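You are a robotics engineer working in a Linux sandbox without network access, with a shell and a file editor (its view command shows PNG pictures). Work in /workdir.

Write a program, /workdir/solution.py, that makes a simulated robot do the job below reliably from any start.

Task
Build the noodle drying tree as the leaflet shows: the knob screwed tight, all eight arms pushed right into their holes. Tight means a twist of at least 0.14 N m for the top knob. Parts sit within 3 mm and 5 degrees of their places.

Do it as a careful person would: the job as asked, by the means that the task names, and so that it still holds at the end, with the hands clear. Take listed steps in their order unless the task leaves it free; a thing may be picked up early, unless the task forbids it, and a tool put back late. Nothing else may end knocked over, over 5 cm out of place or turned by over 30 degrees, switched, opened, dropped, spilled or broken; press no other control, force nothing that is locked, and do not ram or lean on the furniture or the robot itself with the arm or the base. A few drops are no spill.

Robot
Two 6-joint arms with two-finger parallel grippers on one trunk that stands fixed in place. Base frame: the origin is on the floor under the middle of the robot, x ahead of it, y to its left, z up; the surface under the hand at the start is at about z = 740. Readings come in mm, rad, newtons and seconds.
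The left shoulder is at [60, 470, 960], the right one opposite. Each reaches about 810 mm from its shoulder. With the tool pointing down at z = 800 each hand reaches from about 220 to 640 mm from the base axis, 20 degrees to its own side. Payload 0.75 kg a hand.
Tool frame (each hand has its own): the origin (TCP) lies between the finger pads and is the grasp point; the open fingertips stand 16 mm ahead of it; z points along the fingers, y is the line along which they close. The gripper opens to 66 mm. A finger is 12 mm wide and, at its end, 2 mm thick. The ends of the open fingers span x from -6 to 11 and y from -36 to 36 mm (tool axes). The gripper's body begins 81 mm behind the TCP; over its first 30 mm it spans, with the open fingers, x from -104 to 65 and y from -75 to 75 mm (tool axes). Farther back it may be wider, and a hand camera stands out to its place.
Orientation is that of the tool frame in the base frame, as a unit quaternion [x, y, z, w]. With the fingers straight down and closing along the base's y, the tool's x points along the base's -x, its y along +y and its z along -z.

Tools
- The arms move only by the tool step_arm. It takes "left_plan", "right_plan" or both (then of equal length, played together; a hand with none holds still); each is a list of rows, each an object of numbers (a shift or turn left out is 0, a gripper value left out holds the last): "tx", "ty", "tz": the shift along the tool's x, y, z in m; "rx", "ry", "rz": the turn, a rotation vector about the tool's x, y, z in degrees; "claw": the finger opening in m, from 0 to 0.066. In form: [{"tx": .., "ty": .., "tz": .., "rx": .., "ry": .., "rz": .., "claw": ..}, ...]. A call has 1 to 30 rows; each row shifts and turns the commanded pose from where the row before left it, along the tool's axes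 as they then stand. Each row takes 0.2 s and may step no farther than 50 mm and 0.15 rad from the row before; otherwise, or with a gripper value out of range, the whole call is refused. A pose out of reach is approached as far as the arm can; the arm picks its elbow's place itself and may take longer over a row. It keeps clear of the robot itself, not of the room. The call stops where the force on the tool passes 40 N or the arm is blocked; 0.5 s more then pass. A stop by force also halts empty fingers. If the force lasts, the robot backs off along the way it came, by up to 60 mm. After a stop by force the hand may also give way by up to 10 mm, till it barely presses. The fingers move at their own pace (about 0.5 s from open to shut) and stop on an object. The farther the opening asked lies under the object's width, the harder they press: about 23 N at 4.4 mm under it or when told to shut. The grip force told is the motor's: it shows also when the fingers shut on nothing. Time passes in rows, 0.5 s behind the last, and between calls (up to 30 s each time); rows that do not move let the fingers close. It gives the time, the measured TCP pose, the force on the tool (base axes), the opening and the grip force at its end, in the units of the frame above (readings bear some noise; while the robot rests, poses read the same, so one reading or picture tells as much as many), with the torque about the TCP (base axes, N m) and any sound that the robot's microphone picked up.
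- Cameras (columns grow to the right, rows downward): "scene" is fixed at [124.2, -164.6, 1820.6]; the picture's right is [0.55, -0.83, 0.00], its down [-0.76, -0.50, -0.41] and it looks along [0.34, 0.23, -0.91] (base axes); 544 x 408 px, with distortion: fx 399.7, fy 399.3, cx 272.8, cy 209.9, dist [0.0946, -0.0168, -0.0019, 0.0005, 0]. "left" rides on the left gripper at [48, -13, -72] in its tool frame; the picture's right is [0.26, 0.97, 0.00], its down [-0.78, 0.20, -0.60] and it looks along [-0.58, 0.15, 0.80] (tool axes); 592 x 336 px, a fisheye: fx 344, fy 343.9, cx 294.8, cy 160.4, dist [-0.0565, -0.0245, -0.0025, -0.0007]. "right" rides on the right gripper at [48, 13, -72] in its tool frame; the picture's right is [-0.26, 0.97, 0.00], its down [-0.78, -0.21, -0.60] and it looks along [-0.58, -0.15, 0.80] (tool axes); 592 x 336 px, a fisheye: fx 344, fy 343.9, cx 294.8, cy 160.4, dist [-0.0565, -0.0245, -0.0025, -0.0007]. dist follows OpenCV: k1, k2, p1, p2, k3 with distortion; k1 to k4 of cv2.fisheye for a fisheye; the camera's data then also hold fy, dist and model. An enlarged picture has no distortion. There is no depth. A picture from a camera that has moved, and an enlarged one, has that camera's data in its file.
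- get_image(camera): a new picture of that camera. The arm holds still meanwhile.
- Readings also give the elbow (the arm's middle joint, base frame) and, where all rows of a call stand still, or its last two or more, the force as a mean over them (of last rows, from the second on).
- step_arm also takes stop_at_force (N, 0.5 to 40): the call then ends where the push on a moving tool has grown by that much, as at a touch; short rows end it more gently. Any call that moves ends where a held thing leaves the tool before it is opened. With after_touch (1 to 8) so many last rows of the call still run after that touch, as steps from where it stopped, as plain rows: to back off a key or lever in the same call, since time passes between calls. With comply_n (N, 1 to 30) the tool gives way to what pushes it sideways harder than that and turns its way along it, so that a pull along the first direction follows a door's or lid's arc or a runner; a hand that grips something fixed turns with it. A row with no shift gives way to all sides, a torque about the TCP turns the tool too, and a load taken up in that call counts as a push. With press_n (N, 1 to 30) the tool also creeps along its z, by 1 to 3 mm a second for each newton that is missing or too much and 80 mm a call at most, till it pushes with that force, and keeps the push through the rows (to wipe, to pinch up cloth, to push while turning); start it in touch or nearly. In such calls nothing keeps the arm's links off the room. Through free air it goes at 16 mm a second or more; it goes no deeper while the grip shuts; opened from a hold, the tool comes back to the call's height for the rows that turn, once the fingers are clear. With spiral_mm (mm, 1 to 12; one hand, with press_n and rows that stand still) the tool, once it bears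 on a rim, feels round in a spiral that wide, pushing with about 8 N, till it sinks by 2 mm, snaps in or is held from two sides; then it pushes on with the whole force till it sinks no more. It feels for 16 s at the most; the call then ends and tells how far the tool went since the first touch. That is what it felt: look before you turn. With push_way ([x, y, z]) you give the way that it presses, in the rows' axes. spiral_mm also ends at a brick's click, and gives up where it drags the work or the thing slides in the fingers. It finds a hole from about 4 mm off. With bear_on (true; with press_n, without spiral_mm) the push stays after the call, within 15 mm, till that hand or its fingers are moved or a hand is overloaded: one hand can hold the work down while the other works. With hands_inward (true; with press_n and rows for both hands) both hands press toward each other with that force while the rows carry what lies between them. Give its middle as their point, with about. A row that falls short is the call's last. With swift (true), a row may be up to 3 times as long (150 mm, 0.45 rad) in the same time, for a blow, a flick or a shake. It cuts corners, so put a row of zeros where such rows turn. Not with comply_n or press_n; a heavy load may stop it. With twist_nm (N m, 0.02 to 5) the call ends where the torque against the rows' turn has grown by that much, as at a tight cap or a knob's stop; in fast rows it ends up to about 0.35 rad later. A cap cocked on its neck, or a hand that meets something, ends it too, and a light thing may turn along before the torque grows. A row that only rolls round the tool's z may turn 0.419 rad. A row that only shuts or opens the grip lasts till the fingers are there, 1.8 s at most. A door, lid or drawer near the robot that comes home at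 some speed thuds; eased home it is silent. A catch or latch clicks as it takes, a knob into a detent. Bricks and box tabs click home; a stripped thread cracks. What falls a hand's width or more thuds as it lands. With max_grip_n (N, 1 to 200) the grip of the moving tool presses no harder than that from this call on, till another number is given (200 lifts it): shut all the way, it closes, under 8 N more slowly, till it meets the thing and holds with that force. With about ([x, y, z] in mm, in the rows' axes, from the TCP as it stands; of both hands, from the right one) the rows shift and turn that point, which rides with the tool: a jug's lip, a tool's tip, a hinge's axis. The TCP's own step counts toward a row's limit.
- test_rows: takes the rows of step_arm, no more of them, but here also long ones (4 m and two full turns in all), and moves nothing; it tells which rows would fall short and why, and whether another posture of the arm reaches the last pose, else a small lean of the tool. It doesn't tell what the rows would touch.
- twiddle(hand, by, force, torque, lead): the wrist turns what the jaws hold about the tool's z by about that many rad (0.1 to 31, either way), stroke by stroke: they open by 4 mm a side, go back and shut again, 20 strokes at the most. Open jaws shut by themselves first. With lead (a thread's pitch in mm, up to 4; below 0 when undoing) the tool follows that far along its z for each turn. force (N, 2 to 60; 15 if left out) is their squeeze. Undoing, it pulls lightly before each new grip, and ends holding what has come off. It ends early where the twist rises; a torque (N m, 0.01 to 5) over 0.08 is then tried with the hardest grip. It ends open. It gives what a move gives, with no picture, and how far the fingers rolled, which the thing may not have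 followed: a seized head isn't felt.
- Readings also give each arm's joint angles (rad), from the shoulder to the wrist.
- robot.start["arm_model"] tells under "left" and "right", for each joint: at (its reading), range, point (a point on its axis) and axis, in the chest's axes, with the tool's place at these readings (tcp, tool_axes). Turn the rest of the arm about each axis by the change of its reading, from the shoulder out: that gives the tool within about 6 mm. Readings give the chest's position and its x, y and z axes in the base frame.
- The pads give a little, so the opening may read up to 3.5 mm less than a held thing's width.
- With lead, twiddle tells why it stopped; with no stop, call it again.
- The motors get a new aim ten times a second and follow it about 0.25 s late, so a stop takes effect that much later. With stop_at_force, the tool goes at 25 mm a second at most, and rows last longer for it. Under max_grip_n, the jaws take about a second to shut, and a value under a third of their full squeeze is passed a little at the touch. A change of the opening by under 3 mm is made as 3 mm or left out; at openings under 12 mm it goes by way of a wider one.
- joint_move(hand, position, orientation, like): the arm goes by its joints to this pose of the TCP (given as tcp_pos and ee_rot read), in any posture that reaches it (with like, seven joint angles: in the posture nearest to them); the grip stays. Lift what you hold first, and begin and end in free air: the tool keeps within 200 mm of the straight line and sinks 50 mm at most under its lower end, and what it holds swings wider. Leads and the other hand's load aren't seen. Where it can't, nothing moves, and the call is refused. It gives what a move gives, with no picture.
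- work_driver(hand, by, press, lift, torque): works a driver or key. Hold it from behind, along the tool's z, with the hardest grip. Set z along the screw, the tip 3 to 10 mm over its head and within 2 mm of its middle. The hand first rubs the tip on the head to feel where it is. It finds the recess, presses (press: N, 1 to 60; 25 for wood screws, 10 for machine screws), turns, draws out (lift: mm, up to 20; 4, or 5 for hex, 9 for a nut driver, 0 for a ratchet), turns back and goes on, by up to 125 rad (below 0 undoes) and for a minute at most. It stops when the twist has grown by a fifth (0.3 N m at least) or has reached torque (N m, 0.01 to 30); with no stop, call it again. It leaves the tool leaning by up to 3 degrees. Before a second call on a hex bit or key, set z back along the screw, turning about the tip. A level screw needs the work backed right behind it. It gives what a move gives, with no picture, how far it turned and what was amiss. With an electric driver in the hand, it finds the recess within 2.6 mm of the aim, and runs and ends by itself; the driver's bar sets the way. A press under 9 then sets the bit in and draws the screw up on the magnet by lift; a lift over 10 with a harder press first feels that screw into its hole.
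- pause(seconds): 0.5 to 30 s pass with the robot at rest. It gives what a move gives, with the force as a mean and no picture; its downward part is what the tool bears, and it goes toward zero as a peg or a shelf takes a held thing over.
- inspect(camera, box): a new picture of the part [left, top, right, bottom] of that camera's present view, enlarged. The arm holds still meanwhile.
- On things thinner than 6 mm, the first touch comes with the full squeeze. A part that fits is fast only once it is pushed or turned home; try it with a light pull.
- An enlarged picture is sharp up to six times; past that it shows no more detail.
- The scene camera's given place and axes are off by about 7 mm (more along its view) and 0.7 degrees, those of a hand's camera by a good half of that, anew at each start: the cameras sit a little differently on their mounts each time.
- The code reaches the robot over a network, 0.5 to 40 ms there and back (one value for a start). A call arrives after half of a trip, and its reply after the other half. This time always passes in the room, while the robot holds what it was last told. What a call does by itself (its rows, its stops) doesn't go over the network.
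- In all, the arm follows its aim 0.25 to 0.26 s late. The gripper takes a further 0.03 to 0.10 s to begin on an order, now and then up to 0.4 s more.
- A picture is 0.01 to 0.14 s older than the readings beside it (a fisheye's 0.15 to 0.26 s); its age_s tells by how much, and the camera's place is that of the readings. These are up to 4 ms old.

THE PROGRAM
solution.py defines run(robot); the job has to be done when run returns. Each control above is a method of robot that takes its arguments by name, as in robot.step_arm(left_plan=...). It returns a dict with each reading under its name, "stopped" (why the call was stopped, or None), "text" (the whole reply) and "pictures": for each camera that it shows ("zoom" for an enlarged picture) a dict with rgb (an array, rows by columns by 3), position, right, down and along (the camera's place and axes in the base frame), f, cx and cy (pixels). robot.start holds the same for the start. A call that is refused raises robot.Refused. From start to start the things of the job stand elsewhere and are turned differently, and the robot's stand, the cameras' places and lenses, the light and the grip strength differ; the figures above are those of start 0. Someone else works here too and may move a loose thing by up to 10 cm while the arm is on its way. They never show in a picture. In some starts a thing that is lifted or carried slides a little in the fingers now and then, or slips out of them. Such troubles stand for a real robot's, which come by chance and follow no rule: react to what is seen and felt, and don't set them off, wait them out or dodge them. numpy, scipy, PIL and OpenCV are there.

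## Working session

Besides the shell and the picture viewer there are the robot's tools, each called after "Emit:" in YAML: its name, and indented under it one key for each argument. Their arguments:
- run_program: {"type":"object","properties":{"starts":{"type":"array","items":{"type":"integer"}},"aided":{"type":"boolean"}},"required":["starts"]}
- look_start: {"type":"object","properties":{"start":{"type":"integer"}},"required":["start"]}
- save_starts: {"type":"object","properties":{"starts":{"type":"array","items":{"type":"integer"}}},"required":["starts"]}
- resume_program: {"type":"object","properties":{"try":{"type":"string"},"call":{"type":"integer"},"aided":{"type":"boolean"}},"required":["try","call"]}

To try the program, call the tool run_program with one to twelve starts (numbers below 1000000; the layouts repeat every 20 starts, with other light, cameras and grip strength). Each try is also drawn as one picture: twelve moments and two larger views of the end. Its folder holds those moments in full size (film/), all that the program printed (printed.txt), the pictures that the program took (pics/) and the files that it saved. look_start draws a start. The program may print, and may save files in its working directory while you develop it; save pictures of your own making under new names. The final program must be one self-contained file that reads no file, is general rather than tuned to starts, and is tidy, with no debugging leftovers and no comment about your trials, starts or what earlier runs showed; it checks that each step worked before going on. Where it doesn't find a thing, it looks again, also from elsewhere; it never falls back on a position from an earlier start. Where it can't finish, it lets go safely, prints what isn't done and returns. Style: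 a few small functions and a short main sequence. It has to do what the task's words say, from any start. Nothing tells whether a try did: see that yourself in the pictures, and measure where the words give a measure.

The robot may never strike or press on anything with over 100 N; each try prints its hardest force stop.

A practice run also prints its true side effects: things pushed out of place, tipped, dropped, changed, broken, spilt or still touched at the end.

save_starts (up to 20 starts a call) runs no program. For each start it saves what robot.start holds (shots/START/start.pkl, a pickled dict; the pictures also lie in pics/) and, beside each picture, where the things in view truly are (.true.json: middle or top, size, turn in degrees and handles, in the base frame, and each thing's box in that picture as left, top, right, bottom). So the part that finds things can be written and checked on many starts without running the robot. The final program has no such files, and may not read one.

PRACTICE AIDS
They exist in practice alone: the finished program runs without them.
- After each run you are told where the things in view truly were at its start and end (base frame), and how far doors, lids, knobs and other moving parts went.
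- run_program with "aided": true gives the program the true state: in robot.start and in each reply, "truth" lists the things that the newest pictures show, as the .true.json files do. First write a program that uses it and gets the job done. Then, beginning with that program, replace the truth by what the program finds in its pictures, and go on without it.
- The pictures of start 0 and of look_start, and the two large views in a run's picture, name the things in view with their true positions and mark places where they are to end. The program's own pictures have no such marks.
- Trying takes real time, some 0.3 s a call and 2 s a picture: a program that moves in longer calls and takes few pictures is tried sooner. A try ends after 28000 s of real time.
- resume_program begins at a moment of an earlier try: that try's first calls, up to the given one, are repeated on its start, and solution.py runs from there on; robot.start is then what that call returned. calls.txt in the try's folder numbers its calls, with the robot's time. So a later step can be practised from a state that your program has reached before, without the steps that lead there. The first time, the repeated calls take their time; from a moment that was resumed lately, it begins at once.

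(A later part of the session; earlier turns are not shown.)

```bash
cd /workdir; cat src/70_build*
```

```text
# ---------------------------------------------------------------- seating a part

# For each part of the stack: the heights on the post of its middle and of where it enters, and its pitch.
STACK = {'long sleeve': (-40.5, 98.5, 15), 'dark hub': (21.5, 98.5, 90), 'short sleeve': (53.5, 98.5, 15),
         'red hub': (85.5, 98.5, 90), 'washer': (103.0, 114.5, 15), 'knob': (121.5, 114.5, 15)}
STUD_TOP, HOLE_DEPTH, THREAD_PITCH, STROKE, TIGHT, KNOB_GRIP = 114.5, 18.0, 1.0, 2.6, 0.25, 8.0
# How far each part can shift and turn on what carries it, from the base outward.
PLAY = {'post': spread(0, [0, 0, 2]), 'long sleeve': spread([0.7, 0.7, 0], 0), 'dark hub': spread(0, [0, 0, 1]),
        'short sleeve': spread([0.7, 0.7, 0], 0), 'red hub': spread(0, [0, 0, 1]), 'washer': spread([0.3, 0.3, 0], 0),
        'knob': spread(0, 0)}
# How far out of its seat a part may measure; a dowel's rounded end makes it look longer.
SLACK = dict.fromkeys(KIT, 2.0) | {'dowel': 2.7}
# How a dowel droops in its hole, how far a push may tip the post, and how far a hub turns on it.
DROOP, MOST_TIP, HUB_PLAY = 3 * DEG, 1.6 * DEG, 2 * DEG


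def post_seat(shop):
    return Seat('post', shop['base'], pose([0, 0, half_length('post') - 8]), 24, 32, 90)


def stack_seat(shop, kind):
    middle, entry, pitch = STACK[kind]
    foot = middle - half_length(kind)
    return Seat(kind, shop['post'], pose([0, 0, middle]), entry - foot, STUD_TOP + 6 - foot, pitch)


def dowel_seats(shop, hub):
    """A hub's four seats, the far ones first."""
    holes = [hole_pose(FIRST_HOLE[hub] + k * np.pi / 2) for k in range(4)]
    seats = [Seat('dowel', shop[hub], backed(hole, HOLE_DEPTH - half_length('dowel')), HOLE_DEPTH, HOLE_DEPTH + 18, 15) for hole in holes]
    return sorted(seats, key=lambda seat: -seat.T[0, 3])


def stand_upright(shop):
    """Take the post to be upright again. It is loose in the base, and tips under the lightest push."""
    post = shop['post']
    post.place = post_seat(shop).place @ pose(R=yawed(bearing(post.place[:3, 0])))


def tree_play(shop, sway, tilt):
    """The spreads of the base and of what it carries, with the post tipping by that many degrees."""
    riders = [thing for kind in PLAY for thing in shop.all(kind) if thing.rides_on(shop['base'])]
    return {shop['base']: sway} | {thing: PLAY[thing.kind] + spread(0, [tilt, tilt, 0]) * (thing.kind == 'post') for thing in riders}


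def measure(shop, views, part, play, sway, shaky=(), tilt=0.0):
    """Fit a part and the tree to the views. The spreads widen if nothing fits."""
    stood = {thing: thing.place for thing in shop.things}
    for scale in (1, 3):
        found = shop.refine(views, tree_play(shop, sway * scale, tilt * scale) | {part: play * scale}, shaky, 6 * scale)
        if found.pop(part) > SEEN and max(found.values()) > SEEN:
            return
        for thing, place in stood.items():
            thing.place = place
    raise Unseen(f'the {part.kind} or the tree is not seen where it should be')


def outlook(part, seat):
    """The point to watch while a part goes into its seat, and the points to have in view."""
    height = seat.entry + 10 if part.kind == 'dowel' else seat.height(part)
    end = seat.above(height - half_length(part.kind))[:3, 3]
    return end, np.vstack([around(end, 70 if part.kind == 'dowel' else 50), part.corners[norm(part.corners - end) < 160]])


def sight(shop, arm, part, seat):
    """Measure a held part against the tree, with the other hand's camera from two sides. Returns its last view."""
    observer, (end, points), views, level = shop.partner(arm), outlook(part, seat), [], part.kind == 'dowel'
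    arm.relax()
    for azimuth, dip, distance in ((-25, 15, 240), (25, 55, 240)) if level else ((45, 20, 200), (-25, 20, 200)):
        shop.watch(observer, [end], azimuth, dip, distance, [part, *shop.all('post'), shop['base']], views)
        views.append(shop.look(observer, points))
    play = spread(3, {'knob': 0, 'post': [3, 3, 0.6]}.get(part.kind, 3))
    measure(shop, views + [shop.look(arm)], part, play, spread([3, 3, 2], [0, 0, 1]), views, 0.5 * level)
    return views[-1]


def wiggle(arm, part, seat, height):
    """Push on toward that height in small circles, twisting to and fro."""
    circles = [pose(yawed(a) @ [1.5, 0, 0], yawed(2.5 * DEG * np.sin(a / 2))) for a in range(13)] + [np.eye(4)]
    path = [arm.solve(seat.above(height) @ circle @ inv(part.place), arm.q) for circle in circles]
    arm.follow([q for q in path if q is not None])


def enter(arm, part, seat):
    """Start a held part into its seat. The knob catches on the stud by a light push."""
    if part.entered and seat.height(part) < seat.entry + 1:
        return
    seat.close_in(part, seat.hover, 2)
    arm.glide(seat.tool(part, seat.entry + 6), 3, learn=0.6)
    seat.close_in(part, seat.entry + 3.5, 8)
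    seat.close_in(part, seat.entry - 3.5, 1)
    if part.kind not in ('knob', 'dowel'):
        arm.glide(seat.tool(part, seat.entry - 9), 1.5)
        if seat.height(part) > seat.entry - 5:
            wiggle(arm, part, seat, seat.entry - 10)
            if seat.height(part) > seat.entry - 5:
                back_out(arm, part, seat)
    part.entered = True


def back_out(arm, part, seat):
    arm.glide(seat.tool(part, seat.hover + 4), 4)
    part.entered = False
    raise Trouble(f'the {part.kind} did not go in')


def height_seen(shop, dowel, seat, view):
    """A held dowel's height over its seat, by another look from where the view was taken."""
    found = shop.refine([shop.look_again(view)], tree_play(shop, spread([0.7, 0.7, 0], 0), 2) | {dowel: spread(0.5, 1)}, reach=10)
    if max(found[thing] for thing in (seat.anchor, shop['red hub'], shop['knob'])) < SEEN:
        stand_upright(shop)
        raise Trouble('the top of the tree is not seen where it should be')
    return seat.height(dowel)


def pressing_pose(shop, arm, dowel, shifts):
    """The easiest free pose for shut fingertips on the knob, while the other hand makes these shifts, and a posture over it."""
    room, options = Room(shop, arm), []
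    for shift in shifts:
        room.make_way(shift)
    for lean, aside in itertools.product(range(25, 76, 10), range(-90, 91, 15)):
        T = pose(-2 * dowel.axis) @ on_knob(shop, arm, lean, aside)
        high = arm.solve(lifted(T, 25))
        if high is not None and (down := arm.straight(high, lifted(T, -32), 20)):
            options.append((strain(high) + abs(lean - 35) / 60 + abs(aside) / 90, T, high, down[0]))
    for _, T, high, low in sorted(options, key=lambda option: option[0]):
        if room.clearance(high, 0) > 8 and room.clearance(low, 0) > 2 and room.route(high, 0, 12):
            return T, high
    raise Trouble(f'the {arm.side} hand cannot reach the knob')


@contextmanager
def steadying(shop, arm, dowel, shifts):
    """Keep a finger pressed on the knob, and give its hand's view of the tree.

    The post and the red hub are loose: left free, they rock the arms out of their holes.
    """
    T, high = pressing_pose(shop, arm, dowel, shifts)
    arm.set_gap(0)
    shop.travel(arm, high)
    try:
        arm.settle(lifted(T, 20), 2)
        arm.glide(lifted(T, 6), 3)
        arm.settle(lifted(T, 2), 2)
        arm.play([{}] * 8, press_n=5, push_way=(-arm.T[2, :3]).tolist(), bear_on=True)
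        view = shop.look(arm)
        found = shop.refine([view], {shop[kind]: spread(0, 0) for kind in ('base', *STACK)}, [view])
        if abs(gap_to(T, arm.T)[2]) > 6 or max(found.values()) < SEEN:
            raise Trouble('the finger does not rest on the knob')
        yield view
    finally:
        arm.swing(arm.q)
        arm.glide(lifted(arm.T, 25), 3)


def push_in(shop, arm, dowel, seat, view):
    """Push a held dowel till it stops at the bottom of its hole, following the hole as the post tips. Returns the height left."""
    goal = height = height_seen(shop, dowel, seat, view)
    for _ in range(8):
        at_bottom = height < 1 and (height > goal + 1.5 or goal < -3)
        if at_bottom or norm(shop['post'].axis[:2]) > MOST_TIP:
            break
        goal = max(height - (7 if height < seat.entry - 3 else 3.5), min(height, 0) - 2.5)
        arm.glide(seat.tool(dowel, goal), 1.5)
        height = height_seen(shop, dowel, seat, view)
    stand_upright(shop)
    return height


def arms_in(shop, hub):
    return sum(dowel.carrier is shop[hub] for dowel in shop.all('dowel'))


def turn_to_stop(arm, dowel):
    """Turn a hub by one of its arms against the corners of the post. Evenly laden, it would rattle in between."""
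    hub = dowel.carrier
    arm.glide(pose(5 * np.cross(UP, dowel.axis)) @ arm.T, 1.5)
    hub.T = slid(hub.T, [0, 0, HUB_PLAY - wrap(bearing(hub.place[:3, 0]), np.pi / 2)])


def insert(shop, arm, dowel, seat, view):
    """Put a held dowel in its hole, ease the post back and let go."""
    for _ in range(3):
        enter(arm, dowel, seat)
        height = push_in(shop, arm, dowel, seat, view)
        if height < 3:
            break
        arm.glide(seat.tool(dowel, height + 5), 1.5)
    else:
        back_out(arm, dowel, seat)
    if seat.height(dowel) < height - 2.5:
        arm.glide(seat.tool(dowel, height - 1), 1.5)
    dowel.ride_on(seat.anchor)
    dowel.T = seat.above(0)
    if seat.anchor.kind == 'red hub' and arms_in(shop, 'red hub') > 2:
        turn_to_stop(arm, dowel)
    let_go(arm, dowel)


def push_home(shop, dowel, seat):
    """Take a dowel that stands out of its hole, and push it in."""
    arm, grip, opening = choose_hand(shop, dowel, ways_to_go_on(shop, dowel, seat))
    dowel.ride_on(shop['base'])
    view = come_up(shop, arm, dowel, grip, opening)
    if shop.refine([view], {shop['base']: spread([3, 3, 2], 0), dowel: spread(0.5, 1)}, reach=8)[dowel] < SEEN:
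        raise Trouble('the dowel is no longer where it was')
    with steadying(shop, shop.partner(arm), dowel, [run_up(dowel) * arm.T[:3, 2], -(seat.height(dowel) + 4) * dowel.axis]) as view:
        close_on(arm, dowel, grip)
        seat.take_spin_of(dowel)
        insert(shop, arm, dowel, seat, view)


def lower(arm, part, seat):
    for height in [*np.arange(seat.height(part) - 30, 8, -30), -2.5]:
        arm.glide(seat.tool(part, height), 5)


def start_knob(shop, arm, knob, seat, view):
    """Put the knob on the stud and lift it again. If it has caught, the loose post brings the washer up with it."""
    washer = shop['washer']
    enter(arm, knob, seat)
    stood, low = washer.T, knob.at[2]
    arm.glide(seat.tool(knob, seat.entry + 9), 2)
    rise = knob.at[2] - low
    likeliest(shop, [shop.look_again(view)], washer, [stood, lifted(stood, rise)], spread([3, 3, 1], 1))
    risen, washer.T = washer.at[2] - stood[2, 3], stood
    if risen < rise / 2:
        back_out(arm, knob, seat)
    arm.glide(seat.tool(knob, seat.entry - 3.5), 2)


def regrip(shop, arm, knob):
    """Roll back with open fingers and take the knob again where it is seen: the post is loose, and leans."""
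    knob.ride_on(None)
    arm.set_gap(WIDTHS['knob'] + 16)
    arm.roll(STROKE)
    if not confirm(shop, [shop.look(arm)], knob, reach=8):
        let_go(arm, knob)
        raise Trouble('the knob is not seen between the fingers')
    arm.settle(pose(knob.at + KNOB_GRIP * UP, arm.T[:3, :3]))
    arm.relax()
    arm.set_gap(0)
    knob.ride_on(arm)
    if not holds(arm, knob):
        raise Trouble('the knob is no longer between the fingers')


def tighten(arm, knob):
    """Turn on in small steps. Returns whether the twist got high enough."""
    for _ in range(12):
        if arm.roll(arm.command[5] - 0.04) or not holds(arm, knob):
            break
        if abs(arm.call('pause', seconds=0.5)[f'{arm.side}_moment'][2]) > TIGHT:
            return True
    return False


def screw_down(shop, arm, knob):
    """Turn the knob stroke by stroke till it resists, then tighten it."""
    for _ in range(14):
        arm.relax()
        start = arm.q[5]
        resists = arm.roll(-STROKE, 0.25, twist_nm=0.08)
        knob.T = lifted(knob.T, -THREAD_PITCH * (start - arm.q[5]) / (2 * np.pi))
        if resists and holds(arm, knob) and tighten(arm, knob):
            return
        regrip(shop, arm, knob)
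    knob.entered = False
    raise Trouble('the knob does not get tight')


def seat_part(shop, arm, part, seat):
    """Put a held part in its seat and let go, or else pass it on. A knob held aslant is only started on the stud."""
    if not seat.engages(part) and not carry(shop, arm, part, seat):
        return hand_over(shop, arm, part, seat) if part.kind == 'dowel' else put_down(shop, arm, part, stopovers(shop, arm, seat))
    seat.take_spin_of(part)
    view = sight(shop, arm, part, seat)
    if part.kind == 'dowel':
        if arms_in(shop, 'red hub') < 2:
            return insert(shop, arm, part, seat, view)
        with steadying(shop, view.arm, part, [-(seat.height(part) + 4) * part.axis, retreat(arm, part)]) as view:
            return insert(shop, arm, part, seat, view)
    if part.kind != 'knob':
        enter(arm, part, seat)
    elif not part.entered:
        start_knob(shop, arm, part, seat, view)
    shop.park(view.arm)
    if part.kind == 'knob' and part.axis @ arm.T[:3, 2] < -0.95:
        screw_down(shop, arm, part)
        seat.fastened = True
    elif part.kind != 'knob':
        lower(arm, part, seat)
    part.ride_on(seat.anchor)
    let_go(arm, part)


def see_on_post(shop, arm, part, seat):
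    """Measure a part of the stack. It may have stayed where the hand left it, or slid on."""
    poses = [seat.above(height) for height in np.arange(0, max(seat.height(part), 0) + 5, 5)]
    points = np.vstack([apply(T, part.shape.corners) for T in poses])
    shop.watch(arm, [points.mean(0)], 0, 20, 200 + 0.6 * np.ptp(points[:, 2]), [part, seat.anchor, *shop.all('post')])
    view = shop.look(arm, np.vstack([points, around(apply(poses[0], -half_length(part.kind) * UP), 60)]))
    likeliest(shop, [view], part, poses, spread(2, [0.5, 0.5, 2]))
    part.T = min(poses, key=lambda T: norm(T[:3, 3] - part.at))
    measure(shop, [view], part, spread([0.4, 0.4, 3], [0, 0, 2]), spread([2, 2, 0], [0, 0, 1]), [view])
    part.T = seat.above(seat.height(part) * (seat.height(part) > SLACK[part.kind]))


def see_in_hub(shop, arm, dowel, seat):
    """Measure a dowel in its hole, where it droops: first its line, then where on that line it ends."""
    stand_upright(shop)
    foot, views = seat.above(0) @ dowel.pivot, []
    dowel.T = nudged(foot, np.r_[0, 0, 0, DROOP * np.cross(UP, foot[:3, 2])]) @ inv(dowel.pivot)
    ends = apply(dowel.T, [[0, 0, -40], [0, 0, 75]])
    for azimuth, dip in (0, 70), (20, 30):
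        shop.watch(arm, ends, azimuth, dip, 290, [dowel], views)
        views.append(shop.look(arm, np.vstack([around(ends[1], 25), around(seat.anchor.at, 45)])))
    measure(shop, views, dowel, spread(0.2, [0.5, 0.5, 2]), spread([2, 2, 1.5], [0, 0, 1]), views, 0.2)
    dowel.shape = DOWEL_END
    likeliest(shop, views, dowel, [backed(dowel.T, -height) for height in range(-2, 13, 2)], spread(1, 0), 3)
    dowel.shape = SHAPES['dowel']


def is_seated(shop, part, seat):
    """Look at a part that has been let go in its seat."""
    arm, base = shop.nearest_first(part.at)[0], shop['base']
    part.ride_on(seat.anchor)
    base.T = lifted(base.T, TABLE + half_length('base') - base.at[2])
    shop.park(shop.partner(arm))
    try:
        (see_in_hub if part.kind == 'dowel' else see_on_post)(shop, arm, part, seat)
    except Unseen:
        shop.lose(part)
        raise
    seated = seat.fastened and seat.height(part) < SLACK[part.kind]
    part.ride_on(seat.anchor if seated else None)
    return seated


def give_up_grip(shop, part, seat):
    """Leave a held part in its seat if it has gone in some way, else on the table."""
    arm = part.carrier
    if not part.entered or part.kind == 'dowel' and seat.height(part) > 8:
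        if part.entered:
            arm.glide(seat.tool(part, seat.hover), 4)
        return set_aside(shop, part)
    part.ride_on(seat.anchor)
    let_go(arm, part)


def mount(shop, seat):
    """Take the next step toward having a part in the seat. Returns whether it is there."""
    part = next((t for t in shop.all(seat.kind) if isinstance(t.carrier, Arm) or seat.engages(t)), None)
    if part is None:
        fetch(shop, find(shop, seat.kind), seat)
    elif isinstance(part.carrier, Arm):
        part.attempts += 1
        if part.attempts > 3:
            give_up_grip(shop, part, seat)
        else:
            seat_part(shop, part.carrier, part, seat)
    elif is_seated(shop, part, seat):
        return True
    else:
        (push_home if part.kind == 'dowel' else fetch)(shop, part, seat)
    return False


# ---------------------------------------------------------------- the job

def work_spot(shop):
    """Where the base should stand for a hand to reach down on the knob, and the parts that are in its way there."""
    base, boards = shop['base'], [thing for thing in shop.things if 'board' in thing.kind]
    parts = [thing for thing in shop.things if thing.kind in STACK]
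    shifts = np.array([(0, 0, 0)] + [(x, y, 0) for x in range(-280, 100, 10) for y in range(-280, 281, 10)])
    rim = apply(base.T, frame(150, 150, 0).outline(UP, 15)[0])
    left, right = (level_span(base.at + shifts, arm.shoulder) for arm in (shop.left, shop.right))
    reach, near = np.minimum(left, right + 10), base.at[0] + shifts[:, 0]
    overhang = (shop.table_edge + 8 - rim[:, 0].min() - shifts[:, 0]).clip(0)
    cost = reach.clip(490) + 3 * (reach - 525).clip(0) + 0.3 * np.maximum(left, right) + 2 * (left - 630).clip(0) + 1.5 * overhang
    cost += 3 * (max(335, shop.table_edge + 75) - near).clip(0) + 30 - shop.room_at(rim + shifts[:, None], parts, 99).min(1).clip(0, 30)
    free, best = shop.room_at(rim + shifts[:, None], boards, 45).min(1), (cost[0] - 20, shifts[0], [])
    for k in np.argsort(cost):
        way = rim + np.linspace(0, shifts[k], 15)[:, None]
        if cost[k] < best[0] and free[k] > 8 and shop.room_at(way, boards, 45).min() > min(free[0] - 1, 8):
            blocking = [part for part in parts if part.shape.distance(apply(inv(part.T), way[1:].reshape(-1, 3) * [1, 1, 0] + part.at * UP)) < 6]
            best = min(best, (cost[k] + 50 * len(blocking), shifts[k], blocking), key=lambda option: option[0])
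    return best[1:]


def move_tree(shop):
    """Take the next step toward having the base at the work spot. Returns whether it stands there."""
    locate_base(shop)
    shift, blocking = work_spot(shop)
    if part := shop.load(shop.left) or shop.load(shop.right) or (blocking and locate(shop, blocking[0])):
        set_aside(shop, part, [Thing('base', pose(share * shift) @ shop['base'].T) for share in (0.5, 1)])
    elif shift.any() and not blocking:
        drag(shop, shift)
    return not shift.any()


def drag(shop, shift):
    """Drag the base by the post. The arm gives under the load, so a second pull makes up for what is missing."""
    base, post, level = shop['base'], shop['post'], np.array([1, 1, 0, 0, 0, 0])
    place, seat = post.place, Seat('post', None, pose(shift) @ post.T, 0, 0, 360)
    try:
        arm = pick(shop, post, ((arm, seat, DRAGGING_GRIPS) for arm in shop.nearest_first(seat.T[:3, 3])), lift=0)
    finally:
        post.carrier, post.place = base, place
    start, goal = arm.T, pose(shift) @ arm.T
    try:
        arm.glide(goal, 6)
        arm.glide(nudged(goal, gap_to(arm.T, goal) * level), 3)
    finally:
        base.T = nudged(base.T, gap_to(start, arm.T) * level)
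        let_go(arm, post)


def recover(shop, seat=None):
    """After trouble: note what has left a hand, and see whether the base has moved."""
    for arm in shop.left, shop.right:
        part = shop.load(arm)
        if part and not holds(arm, part):
            if seat and seat.engages(part) and seat.height(part) < seat.entry:
                part.ride_on(seat.anchor)
                part.T = part.T if part.kind in ('knob', 'dowel') else seat.above(0)
            else:
                shop.lose(part)
            let_go(arm, part)
    if shop.all('base') and not any(part.entered for part in shop.things if isinstance(part.carrier, Arm)):
        locate_base(shop)


def persist(shop, step, *seat, tries=16):
    """Repeat a step till it reports that it is done. Returns whether it did so at once."""
    for k in range(tries):
        try:
            if step(shop, *seat):
                return k == 0
        except Trouble as trouble:
            print(f'Trying again: {trouble}.')
            with suppress(Trouble):
                recover(shop, *seat)
    raise Hopeless('it did not work out in many tries')


def build(shop):
    """Build the tree in the leaflet's order, naming each step as it is done."""
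    persist(shop, survey, tries=3)
    persist(shop, mount, post_seat(shop))
    yield 'post'
    persist(shop, move_tree)
    for kind in STACK:
        persist(shop, mount, stack_seat(shop, kind))
        yield kind
    seats = [seat for hub in FIRST_HOLE for seat in dowel_seats(shop, hub)]
    for seat in seats:
        persist(shop, mount, seat)
        yield 'arm'
    for _ in range(4):
        if all([persist(shop, mount, seat) for seat in reversed(seats)]):
            yield 'last check of the arms'
            return
    raise Hopeless('the arms keep creeping out of their holes')


def clear_hands(shop):
    for arm in shop.left, shop.right:
        with suppress(Trouble):
            if part := shop.load(arm):
                set_aside(shop, part)
        with suppress(Trouble):
            shop.park(arm)


def run(robot):
    shop, to_do = Workshop(robot), ['post', *STACK, *['arm'] * 8, 'last check of the arms']
    try:
        for step in build(shop):
            to_do.remove(step)
    except Hopeless as reason:
        print(f'Stopped: {reason}. Not done: {", ".join(to_do)}.')
    clear_hands(shop)
```

```bash
cd /workdir; cat dev/r1.py dev/res.sh dev/lg.sh dev/build.sh dev/hooks.py dev/guard.py dev/z1.py dev/sub.py; ls runs | tail -14; df -h . | tail -1
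```

```text
# helpers for looking at a finished run
exec(open('/workdir/dev/lib.py').read())
from PIL import Image
def cp(run, name):
    shop = load(f'/workdir/runs/{run}/cp_{name}.pkl'); SHOP[:] = [shop]; return shop
def pictures(run):
    calls = [int(l.split()[0]) for l in open(f'/workdir/runs/{run}/calls.txt') if l.split()[-1] in ('inspect', 'get_image')]
    files = sorted((f for f in glob.glob(f'/workdir/runs/{run}/pics/*.json') if 'true' not in f and not os.path.basename(f).startswith('000')), key=lambda f: int(os.path.basename(f).split('_')[0]))
    return dict(zip(calls[-len(files):], files))
def view(run, n, shop):
    f = pictures(run)[n]; pic = json.load(open(f)); pic['rgb'] = np.array(Image.open(f[:-4] + 'png').convert('RGB')); v = View(pic)
    meta = f'/workdir/runs/{run}/views/{n:04d}.pkl'
    if os.path.exists(meta):
        m = load(meta); v.arm = getattr(shop, m['side']); v.angles, v.gap, v.beside = m['angles'], m['gap'], m['beside']; v.then = m['things']
    else:
        L = []
        with open(f'/workdir/runs/{run}/leads.pkl', 'rb') as fh:
            try:
                while True: L.append(pickle.load(fh))
            except EOFError: pass
        last = [l for l in L if l['n'] < n][-1]; a = v.arm = getattr(shop, last['side'])
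        v.angles = min(a.postures(a.mount @ pose(-a.shoulder) @ v.told @ inv(a.told_camera)), key=lambda q: norm(q - last['q'])); v.gap = 25; v.beside = []
    v.poses = {t: t.T @ inv(t.place) for t in shop.things}
    return placed(v)
def pmap(f, items):
    import multiprocessing as mp
    cv2.setNumThreads(1)
    with mp.Pool(2) as p:
        for r in p.imap(f, items): print(r, flush=True)
def up(im, k=1): return cv2.resize(np.ascontiguousarray(im.transpose(1,0,2)[::-1,::-1]),None,fx=k,fy=k,interpolation=cv2.INTER_CUBIC)
def planim(P): return up((cv2.cvtColor(P.colours/LAB_WEIGHTS,cv2.COLOR_Lab2BGR)*255).astype(np.uint8))
def grey(m): return up(np.repeat(np.uint8(np.clip(m,0,1)*255)[...,None],3,2))
_PICS = {}
def view2(run, n, shop):
    """The view taken at my call count n, matched by its camera data."""
    if run not in _PICS: _PICS[run] = [(f, json.load(open(f))) for f in sorted(glob.glob(f'/workdir/runs/{run}/pics/*.json')) if 'true' not in f]
    m = load(f'/workdir/runs/{run}/views/{n:04d}.pkl')
    hits = [(f, p) for f, p in _PICS[run] if 'position' in p and norm(np.subtract(p['position'], m['position'])) < 0.02 and abs(p['f'] - m['f']) < 0.02]
    hits.sort(key=lambda h: int(os.path.basename(h[0]).split('_')[0]))
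    earlier = sum(1 for k in range(n - 40, n) if os.path.exists(g := f'/workdir/runs/{run}/views/{k:04d}.pkl') and (o := load(g))['position'] == m['position'] and o['f'] == m['f'])
    f, pic = hits[min(earlier, len(hits) - 1)]; pic = dict(pic); pic['rgb'] = np.array(Image.open(f[:-4] + 'png').convert('RGB')); v = View(pic)
    v.arm = getattr(shop, m['side']); v.angles, v.gap, v.beside, v.then = m['angles'], m['gap'], m['beside'], m['things']
    v.poses = {t: t.T @ inv(t.place) for t in shop.things}
    return placed(v)
def as_then(shop, v):
    """Put the things where they were believed to be when the view was taken."""
    for t, (k, T) in zip(shop.things, v.then):
        assert t.kind == k
    order = sorted(zip(shop.things, v.then), key=lambda p: sum(p[0].rides_on(o) for o in shop.things))
    for t, (k, T) in order:
        if isinstance(t.carrier, Arm): t.carrier = None
        t.T = T
#!/bin/bash
# dev/res.sh RUN CHECKPOINT [STOP_AFTER]: builds the dev program resuming there and prints the call number
cd /workdir
if [ -z "$1" ]; then echo "" > /tmp/res.py; else
case $2 in c*) C="'$2'";; *) C=$2;; esac
printf "\nRESUME = ('$1', $C)\nSTOP_AFTER = ${3:-99}\n" > /tmp/res.py
grep -h "CHECKPOINT $2 " runs/$1/log.txt; fi
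dev/build.sh dev/z1.py /tmp/res.py
#!/bin/bash
# dev/lg.sh RUN [FROM_CHECKPOINT]: the log without the routine lines
cd /workdir
if [ -z "$2" ]; then cat runs/$1/log.txt; else sed -n "/CHECKPOINT $2 /,\$p" runs/$1/log.txt; fi | grep -v "fit locate\|locate dowel \[\|^     gap\|fit take\|\] base \[\|fit height\|fit regrip\|fit see_\|fit is_seated" | cut -c1-${W:-200}
#!/bin/bash
# no argument: the final program; else with hooks and an experiment file
cd /workdir
if [ -z "$1" ]; then cat src/*.py > solution.py; else cat src/*.py dev/hooks.py "$@" dev/guard.py > solution.py; fi
python3 -m py_compile solution.py && rm -rf __pycache__ && wc -l solution.py

# ======== development hooks (never part of the final program)
import pickle, time, os, traceback
np.set_printoptions(precision=2, suppress=True, linewidth=170)
NAMES = {'weighted tree base': 'base', 'square post': 'post', 'thick washer': 'washer', 'top knob': 'knob', 'dowel arm': 'dowel'}
class Counted:
    def __init__(self, robot, n=0):
        self._r, self.n, self.start, self.Refused, self.last_truth = robot, n, robot.start, robot.Refused, robot.start.get('truth')
    def __getattr__(self, name):
        f = getattr(self._r, name)
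        def g(**kw):
            self.n += 1
            r = f(**kw)
            if r.get('truth'): self.last_truth = r['truth']
            return r
        return g
SHOP = []
View.__getstate__ = lambda v: {k: x for k, x in v.__dict__.items() if k not in ('lab', 'clear')}
class _P(pickle.Pickler):
    def persistent_id(self, o):
        if isinstance(o, Counted): return 'robot'
        if isinstance(o, type) and o.__name__ in globals() and globals()[o.__name__] is o and o.__name__ in ('Workshop','Arm','Thing','View','Lens','Shape','Solid','Job','Seat'): return 'cls:' + o.__name__
        for k, v in SHAPES.items():
            if o is v: return 'shape:' + k
        if o is FOREARM_SHAPE: return 'g:FOREARM_SHAPE'
        for k in (1,-1):
            if o is FINGERS[k]: return 'e:FINGERS[%d]'%k
        for k in PALM:
            if o is PALM[k]: return 'e:PALM[%r]'%k
class _U(pickle.Unpickler):
    def persistent_load(self, pid):
        if pid == 'robot': return self.robot
        a, b = pid.split(':')
        return SHAPES[b] if a == 'shape' else eval(b) if a=='e' else globals()[b]
def dump(obj, name):
    with open(name, 'wb') as f: _P(f).dump(obj)
def load(name, robot=None):
    with open(name, 'rb') as f:
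        u = _U(f); u.robot = robot; return u.load()
def checkpoint(shop, name):
    shop.n_calls = shop.robot.n
    dump(shop, f'cp_{name}.pkl'); print(f'CHECKPOINT {name} at call {shop.robot.n} t={shop.left.readings["time_s"]:.0f} cpu={time.process_time():.0f}')
def resume(robot, run, name):
    robot = Counted(robot); shop = load(f'/workdir/runs/{run}/cp_{name}.pkl', robot); robot.n = shop.n_calls; SHOP[:] = [shop]
    return shop
def true_things(truth):
    out = []
    for t in truth:
        n = NAMES.get(t['name'], t['name']); a = np.radians(t['yaw']); c = np.array(t['centre'], float)
        if n not in SHAPES: continue
        if n == 'dowel': c[2] = 762.5; out.append(Thing(n, pose(c, yawed(a) @ turn([0, np.pi / 2, 0]))))
        elif n == 'post':
            out.append(Thing(n, pose(c, yawed(a + np.pi / 2) @ turn([0, np.pi / 2, 0]))))
            out.append(Thing('parts board', pose(c + yawed(a + np.pi / 2) @ [-3, -115, -21], yawed(a + np.pi / 2))))
        else:
            if n == 'washer': c[2] = t['foot_top_z'][0] + 4.5
            out.append(Thing(n, pose(c, yawed(a))))
    D = np.array([t.at for t in out if t.kind == 'dowel'])
    if len(D) > 1:
        d = D[D[:, 1].argmax()] - D[D[:, 1].argmin()]
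        out.append(Thing('dowel board', pose([*D.mean(0)[:2], 744], yawed(bearing(d) - np.pi / 2))))
    return out
def show_truth(shop, *kinds, look=True):
    T = shop.robot.get_image(camera='scene').get('truth', []) if look else shop.robot.last_truth or []
    for t in T:
        if NAMES.get(t['name'], t['name']) in kinds: print('   TRUTH', t['name'], t['centre'], 'yaw', t['yaw'], 'tilt', t['tilt'], t['foot_top_z'])
def draw(view, things, scale=1, color=(0, 255, 0)):
    im = cv2.resize(view.picture['rgb'][:, :, ::-1].copy(), None, fx=scale, fy=scale, interpolation=cv2.INTER_CUBIC)
    items = [(t.shape, inv(view.T) @ t.T) if isinstance(t, Thing) else t for t in things]
    for s, M in items:
        for u in (view.outline(s, M, [i for i in items if i[0] is not s or i[1] is not M], 6.0 / scale)[1] + 0.5) * scale - 0.5:
            cv2.circle(im, tuple((u * 16).round().astype(int)), 10, color, -1, cv2.LINE_AA, 4)
    return im
def dbg(shop, views, things, tag=''):
    os.makedirs('dbg', exist_ok=True)
    for k, v in enumerate(views): cv2.imwrite(f'dbg/{shop.robot.n:04d}_{k}{tag}.jpg', draw(v, things), [1, 90])
def ps(T): return f'{T[:3,3]} z{T[:3,2]} yaw {np.degrees(bearing(T[:3,0])):.1f}'
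def gs(g): return f'{g[:3]} {np.degrees(g[3:])}'
_run = run
def run(robot):
    try: _run(robot)
    except Exception:
        if SHOP: checkpoint(SHOP[0], 'crash')
        raise

# ======== logging of a whole run
def _now(shop): return f'[{shop.robot.n} t{shop.left.readings["time_s"]:.0f} c{time.process_time():.0f}]'
def _truth(shop, kinds, near=None):
    out = ''
    for t in shop.robot.last_truth or []:
        k = NAMES.get(t['name'], t['name'])
        if k in kinds and (near is None or k != 'dowel' or norm(np.array(t['centre']) - near) < 30):
            out += f" | TRUE {k} {t['centre']} y{t['yaw']} t{t['tilt']} {t['foot_top_z']}"
    return out
def _wrap(name, before=None, after=None):
    f = globals()[name]
    def g(*a, **k):
        if before: before(*a, **k)
        r = f(*a, **k)
        if after: after(r, *a, **k)
        return r
    globals()[name] = g
_wrap('take', lambda shop, arm, part, grip, op: print(_now(shop), f'take {part.kind} {arm.side} lean {np.degrees(np.arccos(-grip[2,2])):.0f} h {grip[2,3]:.0f} open {op:.0f} at {part.at}'),
      lambda r, shop, arm, part, grip, op: print(f'     gap {arm.gap} miss {gs(gap_to(part.place, inv(grip)))}'))
_wrap('locate', None, lambda r, shop, part: print(_now(shop), 'locate', part.kind, ps(r.T) if r else None, _truth(shop, [part.kind], part.at)))
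_wrap('locate_base', None, lambda r, shop: print(_now(shop), 'base', ps(shop['base'].T), _truth(shop, ['base'])))
_wrap('work_spot', None, lambda r, shop: print('     spot', r[0], [t.kind for t in r[1]]))
_wrap('sweep', lambda shop, c: print(_now(shop), 'sweep', c))
_wrap('put_down', lambda shop, arm, part, seats: print(_now(shop), 'put down', part.kind))
_wrap('screw_down', None, lambda r, shop, arm, knob: print('     screwed', arm.reading('moment'), arm.T[:3, 3]))
def _radii(shop, T=None):
    T = T or shop.robot._r.get_image(camera='scene').get('truth', []); g = {t['name']: np.array(t['centre']) for t in T}; out = []
    for t in T:
        c = np.array(t['centre']); hub = 'dark hub' if c[2] < 915 else 'red hub'
        if t['name'] == 'dowel arm' and 860 < c[2] < 975 and hub in g:
            d = c - g[hub]; out.append((hub[0], round(bearing(d) / DEG), round(float(norm(d[:2])) - 82, 1)))
    y = {t['name']: t['yaw'] for t in T}; b = y.get('weighted tree base', 0)
    return ' '.join(f'{h}{a}:{r}' for h, a, r in sorted(out)) + ' YAW ' + ' '.join(f'{n[:4]}:{(y[n] - b + 45) % 90 - 45:.0f}' for n in ('square post', 'dark hub', 'red hub', 'top knob') if n in y)
def _true_dowel(shop, part, seat):
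    T = shop.robot.last_truth or []; hub = [t for t in T if t['name'] == seat.anchor.kind]
    ds = [t for t in T if t['name'] == 'dowel arm' and norm(np.array(t['centre']) - part.at) < 25]
    if not hub or not ds: return ''
    d = np.array(ds[0]['centre']) - hub[0]['centre']
    return f"TRUE h {norm(d[:2]) - 82:.1f} dz {d[2]} hub {hub[0]['centre']} y{hub[0]['yaw']} dowel y{ds[0]['yaw']} t{ds[0]['tilt']}"
def _tilt(shop): return f'tilt {np.degrees(shop["post"].axis[:2])}'
def _fresh(shop):
    if AIDED[0]: shop.robot.last_truth = shop.robot._r.get_image(camera='scene').get('truth', [])
def _hs(r, shop, part, seat, view):
    if FRESH: _fresh(shop)
    print(_now(shop), f'  height {r:.1f} off {(inv(seat.T) @ part.T)[:2, 3]} {_tilt(shop)}', _true_dowel(shop, part, seat), _radii(shop, shop.robot.last_truth) if FRESH else '')
FRESH = False
_wrap('height_seen', None, _hs)
_pressing_pose = pressing_pose
def pressing_pose(shop, arm, *a):
    T, q = _pressing_pose(shop, arm, *a); arm.press_at = T
    print(_now(shop), f'  press {arm.side} lean {np.degrees(np.arccos(-T[2,2])):.0f} aside {np.degrees(wrap(bearing(T[:3,2]) - bearing(T[:3,3] - arm.shoulder))):.0f} strain {strain(q):.2f}')
    return T, q
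_play = Arm.play
def play(arm, rows, **o):
    T = arm.T; _play(arm, rows, **o)
    if o.get('bear_on'): arm.pressed = arm.T; print(f'     pressed: before {gap_to(arm.press_at, T)[:3]} after {gap_to(arm.press_at, arm.T)[:3]} F {arm.reading("ft_force")}')
Arm.play = play
_likeliest = likeliest
def likeliest(shop, views, part, poses, play, reach=6.0):
    r = _likeliest(shop, views, part, poses, play, reach)
    if traceback.extract_stack()[-2].name == 'start_knob':
        print(_now(shop), f'  catch: rise {poses[1][2, 3] - poses[0][2, 3]:.1f} washer {part.at - poses[0][:3, 3]} share {r:.2f}', _truth(shop, ['washer', 'knob'])); dbg(shop, views, [part], '_catch')
    return r
_wrap('turn_to_stop', lambda arm, d: print('     turn to stop'))
_wrap('wiggle', lambda arm, part, seat, h: print(f'     wiggle from {seat.height(part):.1f}'))
_wrap('push_home', lambda shop, part, seat: print(_now(shop), f'push home from {seat.height(part):.1f}'))
_wrap('come_up', lambda shop, arm, part, grip, op: traceback.extract_stack()[-3].name != 'take' and print(_now(shop), f'  come up {part.kind} {arm.side} lean {np.degrees(np.arccos(-grip[2,2])):.0f} h {grip[2,3]:.0f}'))
_wrap('is_seated', None, lambda r, shop, part, seat: print(_now(shop), 'seated', part.kind, r, (inv(seat.T) @ part.T)[:3, 3],
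      _true_dowel(shop, part, seat) + ' ALL ' + (_radii(shop) if AIDED[0] else '') if part.kind == 'dowel' else _truth(shop, [part.kind, 'post'], part.at)))
_measure = measure
def measure(shop, views, part, *a, **k):
    caller = traceback.extract_stack()[-2].name
    if caller == 'see_in_hub': dump((shop, views, part, shop.robot.last_truth), f'sea_{shop.robot.n}.pkl')
    return _measure(shop, views, part, *a, **k)
AIDED = [False]
_wrap('recover', lambda shop, *a: print('     at', '>'.join(f.name for f in traceback.extract_tb(sys.exc_info()[2])[1:] if f.name != 'g')))
import sys
_refine = Workshop.refine
def refine(shop, views, loose, shaky=(), reach=6.0):
    before = {t: t.T for t in loose}
    r = _refine(shop, views, loose, shaky, reach)
    caller = [f.name for f in traceback.extract_stack() if f.name not in ('g', 'refine', 'agreement')]
    if caller[-2:] == ['measure'] * 2: caller.pop()
    if caller[-1] == 'measure' or caller[-2] in ('take', 'locate', 'locate_base', 'regrip') or caller[-1] in ('steadying', 'push_home'):
        if caller[-1] in ('steadying', 'push_home'): caller.append('')
        ts = list(loose); ts = [ts[0]] + ts[1:][-1:] if len(ts) < 3 or ts[-1].kind not in PLAY or isinstance(ts[-1].carrier, Arm) else [ts[0], ts[-1]]
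        print('       fit', caller[-2], ' | '.join(f'{t.kind} {r[t]:.2f} d {gs(gap_to(before[t], t.T))}' for t in ts))
        dbg(shop, views, list(loose), '_' + caller[-2])
    return r
Workshop.refine = refine
_persist = persist
RESUME = None
def persist(shop, step, *seat, **k):
    shop.step_no = getattr(shop, 'step_no', 0) + 1
    if shop.step_no <= getattr(shop, 'skip', 0): return True
    def counted(shop, *seat):
        shop.sub_no = getattr(shop, 'sub_no', 0) + 1
        shop.step_no -= 1; shop.n_calls = shop.robot.n; dump(shop, f'cp_c{shop.robot.n}.pkl'); shop.step_no += 1
        return step(shop, *seat)
    r = _persist(shop, counted, *seat, **k)
    if step is survey: print('survey', [(t.kind, t.at.round().tolist()) for t in shop.things if t.kind != 'dowel'], 'edge', shop.table_edge)
    checkpoint(shop, shop.step_no)
    if shop.step_no >= STOP_AFTER: raise Hopeless('enough')
    return r
STOP_AFTER = 99
_Workshop_init = Workshop.__init__
def _init(self, robot):
    if RESUME:
        old = resume(robot, *RESUME); self.__dict__ = old.__dict__; self.skip, self.step_no = old.step_no, 0
        for t in self.things: t.attempts = getattr(t, 'attempts', 0); t.taken_from = getattr(t, 'taken_from', None)
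    else: _Workshop_init(self, Counted(robot))
    SHOP[:] = [self]; AIDED[0] = 'truth' in robot.start or bool(RESUME)
Workshop.__init__ = _init
_spot = spot
def spot(shop, views, kind, poses, least):
    if traceback.extract_stack()[-2].name == 'locate':
        poses = list(poses); dump((shop, views, kind, poses), f'loc_{shop.robot.n}.pkl')
    return _spot(shop, views, kind, poses, least)
_follow = Arm.follow
def follow(arm, path, learn=0.0):
    q0 = arm.q
    try: _follow(arm, path, learn)
    finally:
        names = [f.name for f in traceback.extract_stack() if f.name not in ('g', 'follow')]
        g = gap_to(arm.forward(path[-1]), arm.T)
        with open('leads.pkl', 'ab') as f: pickle.dump(dict(n=arm.robot.n, side=arm.side, names=names[-3:], q0=q0 - arm.offset, path=np.array(path) - arm.offset, command=arm.command, q=arm.q - arm.offset, learn=learn, load=SHOP[0].load(arm) is not None), f)
        with open('moves.txt', 'a') as f:
            print(arm.robot.n, arm.side[0], '>'.join(names[-3:]), f'len {norm(gap_to(arm.forward(q0), arm.forward(path[-1]))[:3]):.1f} miss {g[:3].round(1)} {norm(g[3:]) / DEG:.1f} dq {((arm.q - path[-1]) / DEG).round(2)} F {arm.reading("ft_force")} gap {arm.gap}', file=f)
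Arm.follow = follow
_set_gap = Arm.set_gap
def set_gap(arm, gap, **o):
    T = arm.T; _set_gap(arm, gap, **o)
    with open('moves.txt', 'a') as f: print(arm.robot.n, arm.side[0], f'set_gap {gap:.0f} -> {arm.gap} moved {gap_to(T, arm.T)[:3].round(1)} F {arm.reading("ft_force")}', file=f)
Arm.set_gap = set_gap
_roll = Arm.roll
def roll(arm, to, step=0.4, **o):
    T = arm.T; r = _roll(arm, to, step, **o)
    with open('moves.txt', 'a') as f: print(arm.robot.n, arm.side[0], f'roll {to:.2f} -> {arm.q[5]:.2f} {r} moved {gap_to(T, arm.T)[:3].round(1)} F {arm.reading("ft_force")} M {arm.reading("moment")}', file=f)
    return r
Arm.roll = roll
_look = Workshop.look
def look(shop, arm, points=None):
    v = _look(shop, arm, points); os.makedirs('views', exist_ok=True)
    dump(dict(side=arm.side, angles=v.angles, gap=v.gap, beside=v.beside, position=list(v.picture['position']), f=v.picture['f'],
              things=[(t.kind, t.T) for t in shop.things]), f'views/{shop.robot.n:04d}.pkl')
    return v
Workshop.look = look
import builtins
def print(*a, file=None, **k):
    if file: return builtins.print(*a, file=file, **k)
    with open('log.txt', 'a') as f: builtins.print(*a, file=f, **k)
    if str(a[0]).startswith('Stopped'): builtins.print(*a)
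def sub(f, a, b):
    import glob
    f=glob.glob(f'/workdir/src/{f}*')[0] if '/' not in f else f
    s=open(f).read(); assert s.count(a)==1,(f,a,s.count(a)); open(f,'w').write(s.replace(a,b))
096_start54
097_start51
098_start61
098_start63
098_start64
098_start66
098_start69
098_start71
098_start72
098_start75
098_start76
098_start77
098_start78
098_start79
/dev/vda        252G   19G   63G  24% /
```

```bash
cd /workdir; cat dev/dry.py; cat dev/d1.py; grep -h "Trying again" runs/098_*/printed.txt | sort | uniq -c
```

```text
# kinematic dry run of the build on the surveyed layouts
import os; os.environ['OPENBLAS_NUM_THREADS']='1'
exec(open('/workdir/dev/r1.py').read())
LOG=[]; V=int(os.environ.get('V',0))
def log(s):
    LOG.append(s)
    if V: sys.stdout.write(s+'\n')
_Q,_G=Arm.q,Arm.gap
def real(run,c):
    shop=load(f'/workdir/runs/{run}/cp_{c}.pkl'); SHOP[:]=[shop]
    shop.moves=shop.rows=shop.looks=shop.swings=shop.strokes=0; shop.check=True; shop.takes=[]
    for a in shop.left,shop.right: a._q=_Q.fget(a); a._gap=float(a.readings[a.side+'_finger_gap'])
    return shop
Arm.q=property(lambda a:a._q); Arm.gap=property(lambda a:a._gap)
def _follow(a,path,learn=1.0):
    shop=SHOP[0]; shop.moves+=1; shop.rows+=len(path)
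    if len(path)>0 and shop.check:
        room=Room(shop,a,[t for t in shop.things if level_span(t.at,a.forward(path[-1])[:3,3])<80 and abs(t.at[2]-a.forward(path[-1])[2,3])<80 and t.kind in KIT or level_span(t.at,a.T[:3,3])<80 and abs(t.at[2]-a.T[2,3])<80 and t.kind in KIT])
        c=min(room.clearance(q,a.gap) for q in list(path[::3])+[path[-1]])
        if c<0.5: log(f'!clear {a.side} {c:.1f} in {[f.name for f in traceback.extract_stack()[-5:-1]]}')
    a._q=path[-1]
Arm.follow=_follow
def _swing(a,q): a._q=q; SHOP[0].swings+=1
Arm.swing=_swing; Arm.relax=lambda a:None
def _roll(a,to,step=0.4,**o):
    a._q=np.r_[a._q[:5],to]; a.command=a._q
    if o: SHOP[0].strokes+=1; return SHOP[0].strokes>6
Arm.roll=_roll
def _gap(a,g,**o):
    if g==0 and traceback.extract_stack()[-2].name!='steadying':
        t=min((t for t in SHOP[0].things if t.kind in KIT),key=lambda t:t.shape.distance(apply(inv(t.T),[a.T[:3,3]+5*a.T[:3,2]])))
        g=WIDTHS[t.kind]-1.5
    a._gap=min(g,66)
Arm.set_gap=_gap; Arm.play=lambda a,rows,**o:None
_R=Arm.reading; Arm.reading=lambda a,n:np.array([0,0,0.3]) if n=='moment' else _R(a,n)
class FV: model=None
def tighten(arm,knob): return True
def likeliest(shop,views,part,poses,play,reach=6): part.T=poses[1 if part.kind=='dowel' or traceback.extract_stack()[-2].name=='start_knob' else -1 if part.kind=='knob' and not part.carrier.kind=='x' and SHOP[0].strokes==0 else 0]; return 1
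def _look(shop,arm,points=None):
    v=FV(); v.arm=arm; v.points=points; v.T=v.told=arm.T@arm.camera; shop.looks+=1
    if points is not None: Lens(arm.picture).window(apply(inv(v.T),points))
    return v
Workshop.look=_look
Workshop.refine=lambda shop,views,loose,shaky=(),reach=6.0:{t:1.0 for t in loose}
def spot(shop,views,kind,poses,least):
    t=Thing(kind,poses[0]); shop.things.append(t); return t
def guesses(*a): return []
def survey(shop): return True
_take,_put,_hand,_ws=take,put_down,hand_over,work_spot
def take(shop,arm,part,grip,opening):
    log(f'take {part.kind} {arm.side} lean {np.degrees(np.arccos(-grip[2,2])):.0f} h {grip[2,3]:.0f} open {opening} cpu {time.process_time():.0f}'); shop.takes.append(arm.side[0]+part.kind[:2]); return _take(shop,arm,part,grip,opening)
def work_spot(shop):
    r=_ws(shop); s=r[0]+shop['base'].at; log(f'spot {shop["base"].at} -> {s} L {level_span(s,shop.left.shoulder):.0f} R {level_span(s,shop.right.shoulder):.0f} {[t.kind for t in r[1]]}'); return r
_pp=pressing_pose
def pressing_pose(shop,arm,*a):
    T,q=_pp(shop,arm,*a); shop.takes.append(f'({np.degrees(np.arccos(-T[2,2])):.0f}/{np.degrees(wrap(bearing(T[:3,2])-bearing(T[:3,3]-arm.shoulder))):.0f}/{strain(q):.1f})'); return T,q
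_rec=recover
def recover(shop,*a):
    tb=traceback.extract_tb(sys.exc_info()[2]); log('!  at '+'>'.join(f.name for f in tb[1:]))
    if os.environ.get('STOP'): raise Hopeless('stop')
    _rec(shop,*a)
_see=see_in_hub
def see_in_hub(shop,arm,dowel,seat):
    _see(shop,arm,dowel,seat); dowel.seen=getattr(dowel,'seen',0)+1
    if dowel.seen==2 and os.environ.get('REPAIR'): dowel.T=backed(dowel.T,-4)
def one(n):
    global print
    LOG.clear(); t0=time.process_time()
    shop=load(f'/tmp/sur{n}.pkl')[0]; SHOP[:]=[shop]
    shop.moves=shop.rows=shop.looks=shop.swings=shop.strokes=0; shop.check=True; shop.takes=[]
    for a in shop.left,shop.right: a._q=a.rest.copy(); a._gap=66.
    for t in shop.things: t.entered=False; t.attempts=0; t.taken_from=None
    D=np.mean([t.at for t in shop.all('dowel')],0)-shop['base'].at; th=load(f'/tmp/sur{n}.pkl')[5]; D-=np.mean([t.at for t in th if t.kind=='dowel'],0)-[t.at for t in th if t.kind=='base'][0]
    if norm(D)>8: LOG.append(f'!dowels off {D}')
    if n==17: shop['washer'].T=lifted(shop['washer'].T,7.7)
    if os.environ.get('PRE'): exec(os.environ['PRE'])
    _print=print; print=lambda *a,**k: (LOG.append('!'+str(a[0])), V and _print(*a,**k))
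    try:
        for step in build(shop): log('done '+step)
        clear_hands(shop)
    except Exception as e:
        LOG.append('!!'+(repr(e) if isinstance(e,Hopeless) else traceback.format_exc()))
    print=_print
    dump(shop,f'/tmp/dry{n}.pkl')
    import collections
    bad=collections.Counter(l for l in LOG if l[0]=='!')
    return f'{n}: cpu {time.process_time()-t0:.0f} moves {shop.moves} looks {shop.looks} swings {shop.swings} {" ".join(shop.takes)} last: {[l for l in LOG if l[:4]=="done"][-1:]}\n   '+[l for l in LOG+['spot'] if l[:4]=='spot'][0]+''.join(f'\n   {c}x {l}' for l,c in bad.items())
if __name__=='__main__': pmap(one,[int(a) for a in sys.argv[1:]] or range(20))
exec(open('/workdir/dev/dry.py').read().split("if __name__")[0])
def why(shop, arm, part, seat, grips, top=12):
    rows=[]; room=Room(shop,arm,[part],None if part.carrier is shop.partner(arm) else shop.partner(arm).rest); later=Room(shop,arm,[part],standing_by(shop,shop.partner(arm),seat)); n=0
    for lean,height,depth in itertools.product(*grips):
        for azimuth in range(0,360,90 if part.kind=='post' else 15):
            grip = pose([0, 0, height], pointing(azimuth * DEG, lean * DEG)) @ pose([-4.5 * (lean != 0), 0, -depth])
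            for f,side in enumerate((np.eye(4), FLIP)[:1 if part.kind in ('post', 'knob') or seat.engages(part) else 2]):
                T=part.T@side@grip
                if T[2,2]>-0.15: continue
                q=arm.solve(T); n+=1
                if q is None: continue
                op=min(WIDTHS[part.kind]+9,66); c=room.clearance(q,op)
                path=arm.straight(q,backed(T,55),14); pc=min(room.clearance(p,op) for p in path) if path else -99
                rows.append((min(c,pc),lean,height,depth,azimuth,f,c,pc,grip))
    print(arm.side,part.kind,part.at,'options',n,'reachable',len(rows))
    for r in sorted(rows,key=lambda r:-r[0])[:top]:
        P=seat.postures(arm,r[-1]); cl=[]
        for _,seat.spin,q in P[:4]:
            path=arm.straight(q,seat.above(0)@r[-1],25); cl.append(round(float(min(later.clearance(p,WIDTHS[part.kind]+6) for p in [q]+path)),1) if path else None)
        print('   lean %d h %.0f d %.0f az %d flip %d clear %.1f path %.1f'%r[1:-1],'seatings',len(P),cl)
def state(n):
    shop=load(f'/tmp/dry{n}.pkl'); SHOP[:]=[shop]; return shop
def blockers(shop,arm,q,gap,without=()):
    out=[]
    for nm,(shape,T) in zip(('f+','f-','palm','forearm'),arm.body(q,gap)):
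        for t in shop.things:
            if t in without: continue
            d=shape.distance(apply(inv(T)@t.T,t.shape.skin))
            if d<5: out.append((nm,t.kind,round(float(d),1)))
        for k,(s,N) in enumerate(shop.keep_out):
            d=min(shape.distance(apply(inv(T)@N,s.skin)),s.distance(apply(inv(N)@T,shape.corners)))
            if d<5: out.append((nm,f'keep{k}',round(float(d),1)))
    return out
def top(shop,extra=(),name='/tmp/a.png'):
    im=np.full((800,1300,3),255,np.uint8)
    def px(p): return np.int32(np.c_[650-p[:,1],850-p[:,0]])
    for s,T,c in [(t.shape,t.T,(0,0,200) if t.kind in KIT else (120,120,120)) for t in shop.things]+[(s,T,(200,150,0)) for s,T in shop.keep_out]+[(s,T,(0,150,0)) for s,T in extra]:
        for so in s.solids: cv2.polylines(im,[cv2.convexHull(px(apply(T,so.corners)))],True,c,1,cv2.LINE_AA)
    cv2.line(im,(0,int(850-shop.table_edge)),(1300,int(850-shop.table_edge)),(0,0,0))
    for a in shop.left,shop.right: cv2.circle(im,tuple(px(a.shoulder[None])[0]),6,(0,0,0),-1)
    cv2.imwrite(name,im); return im
```

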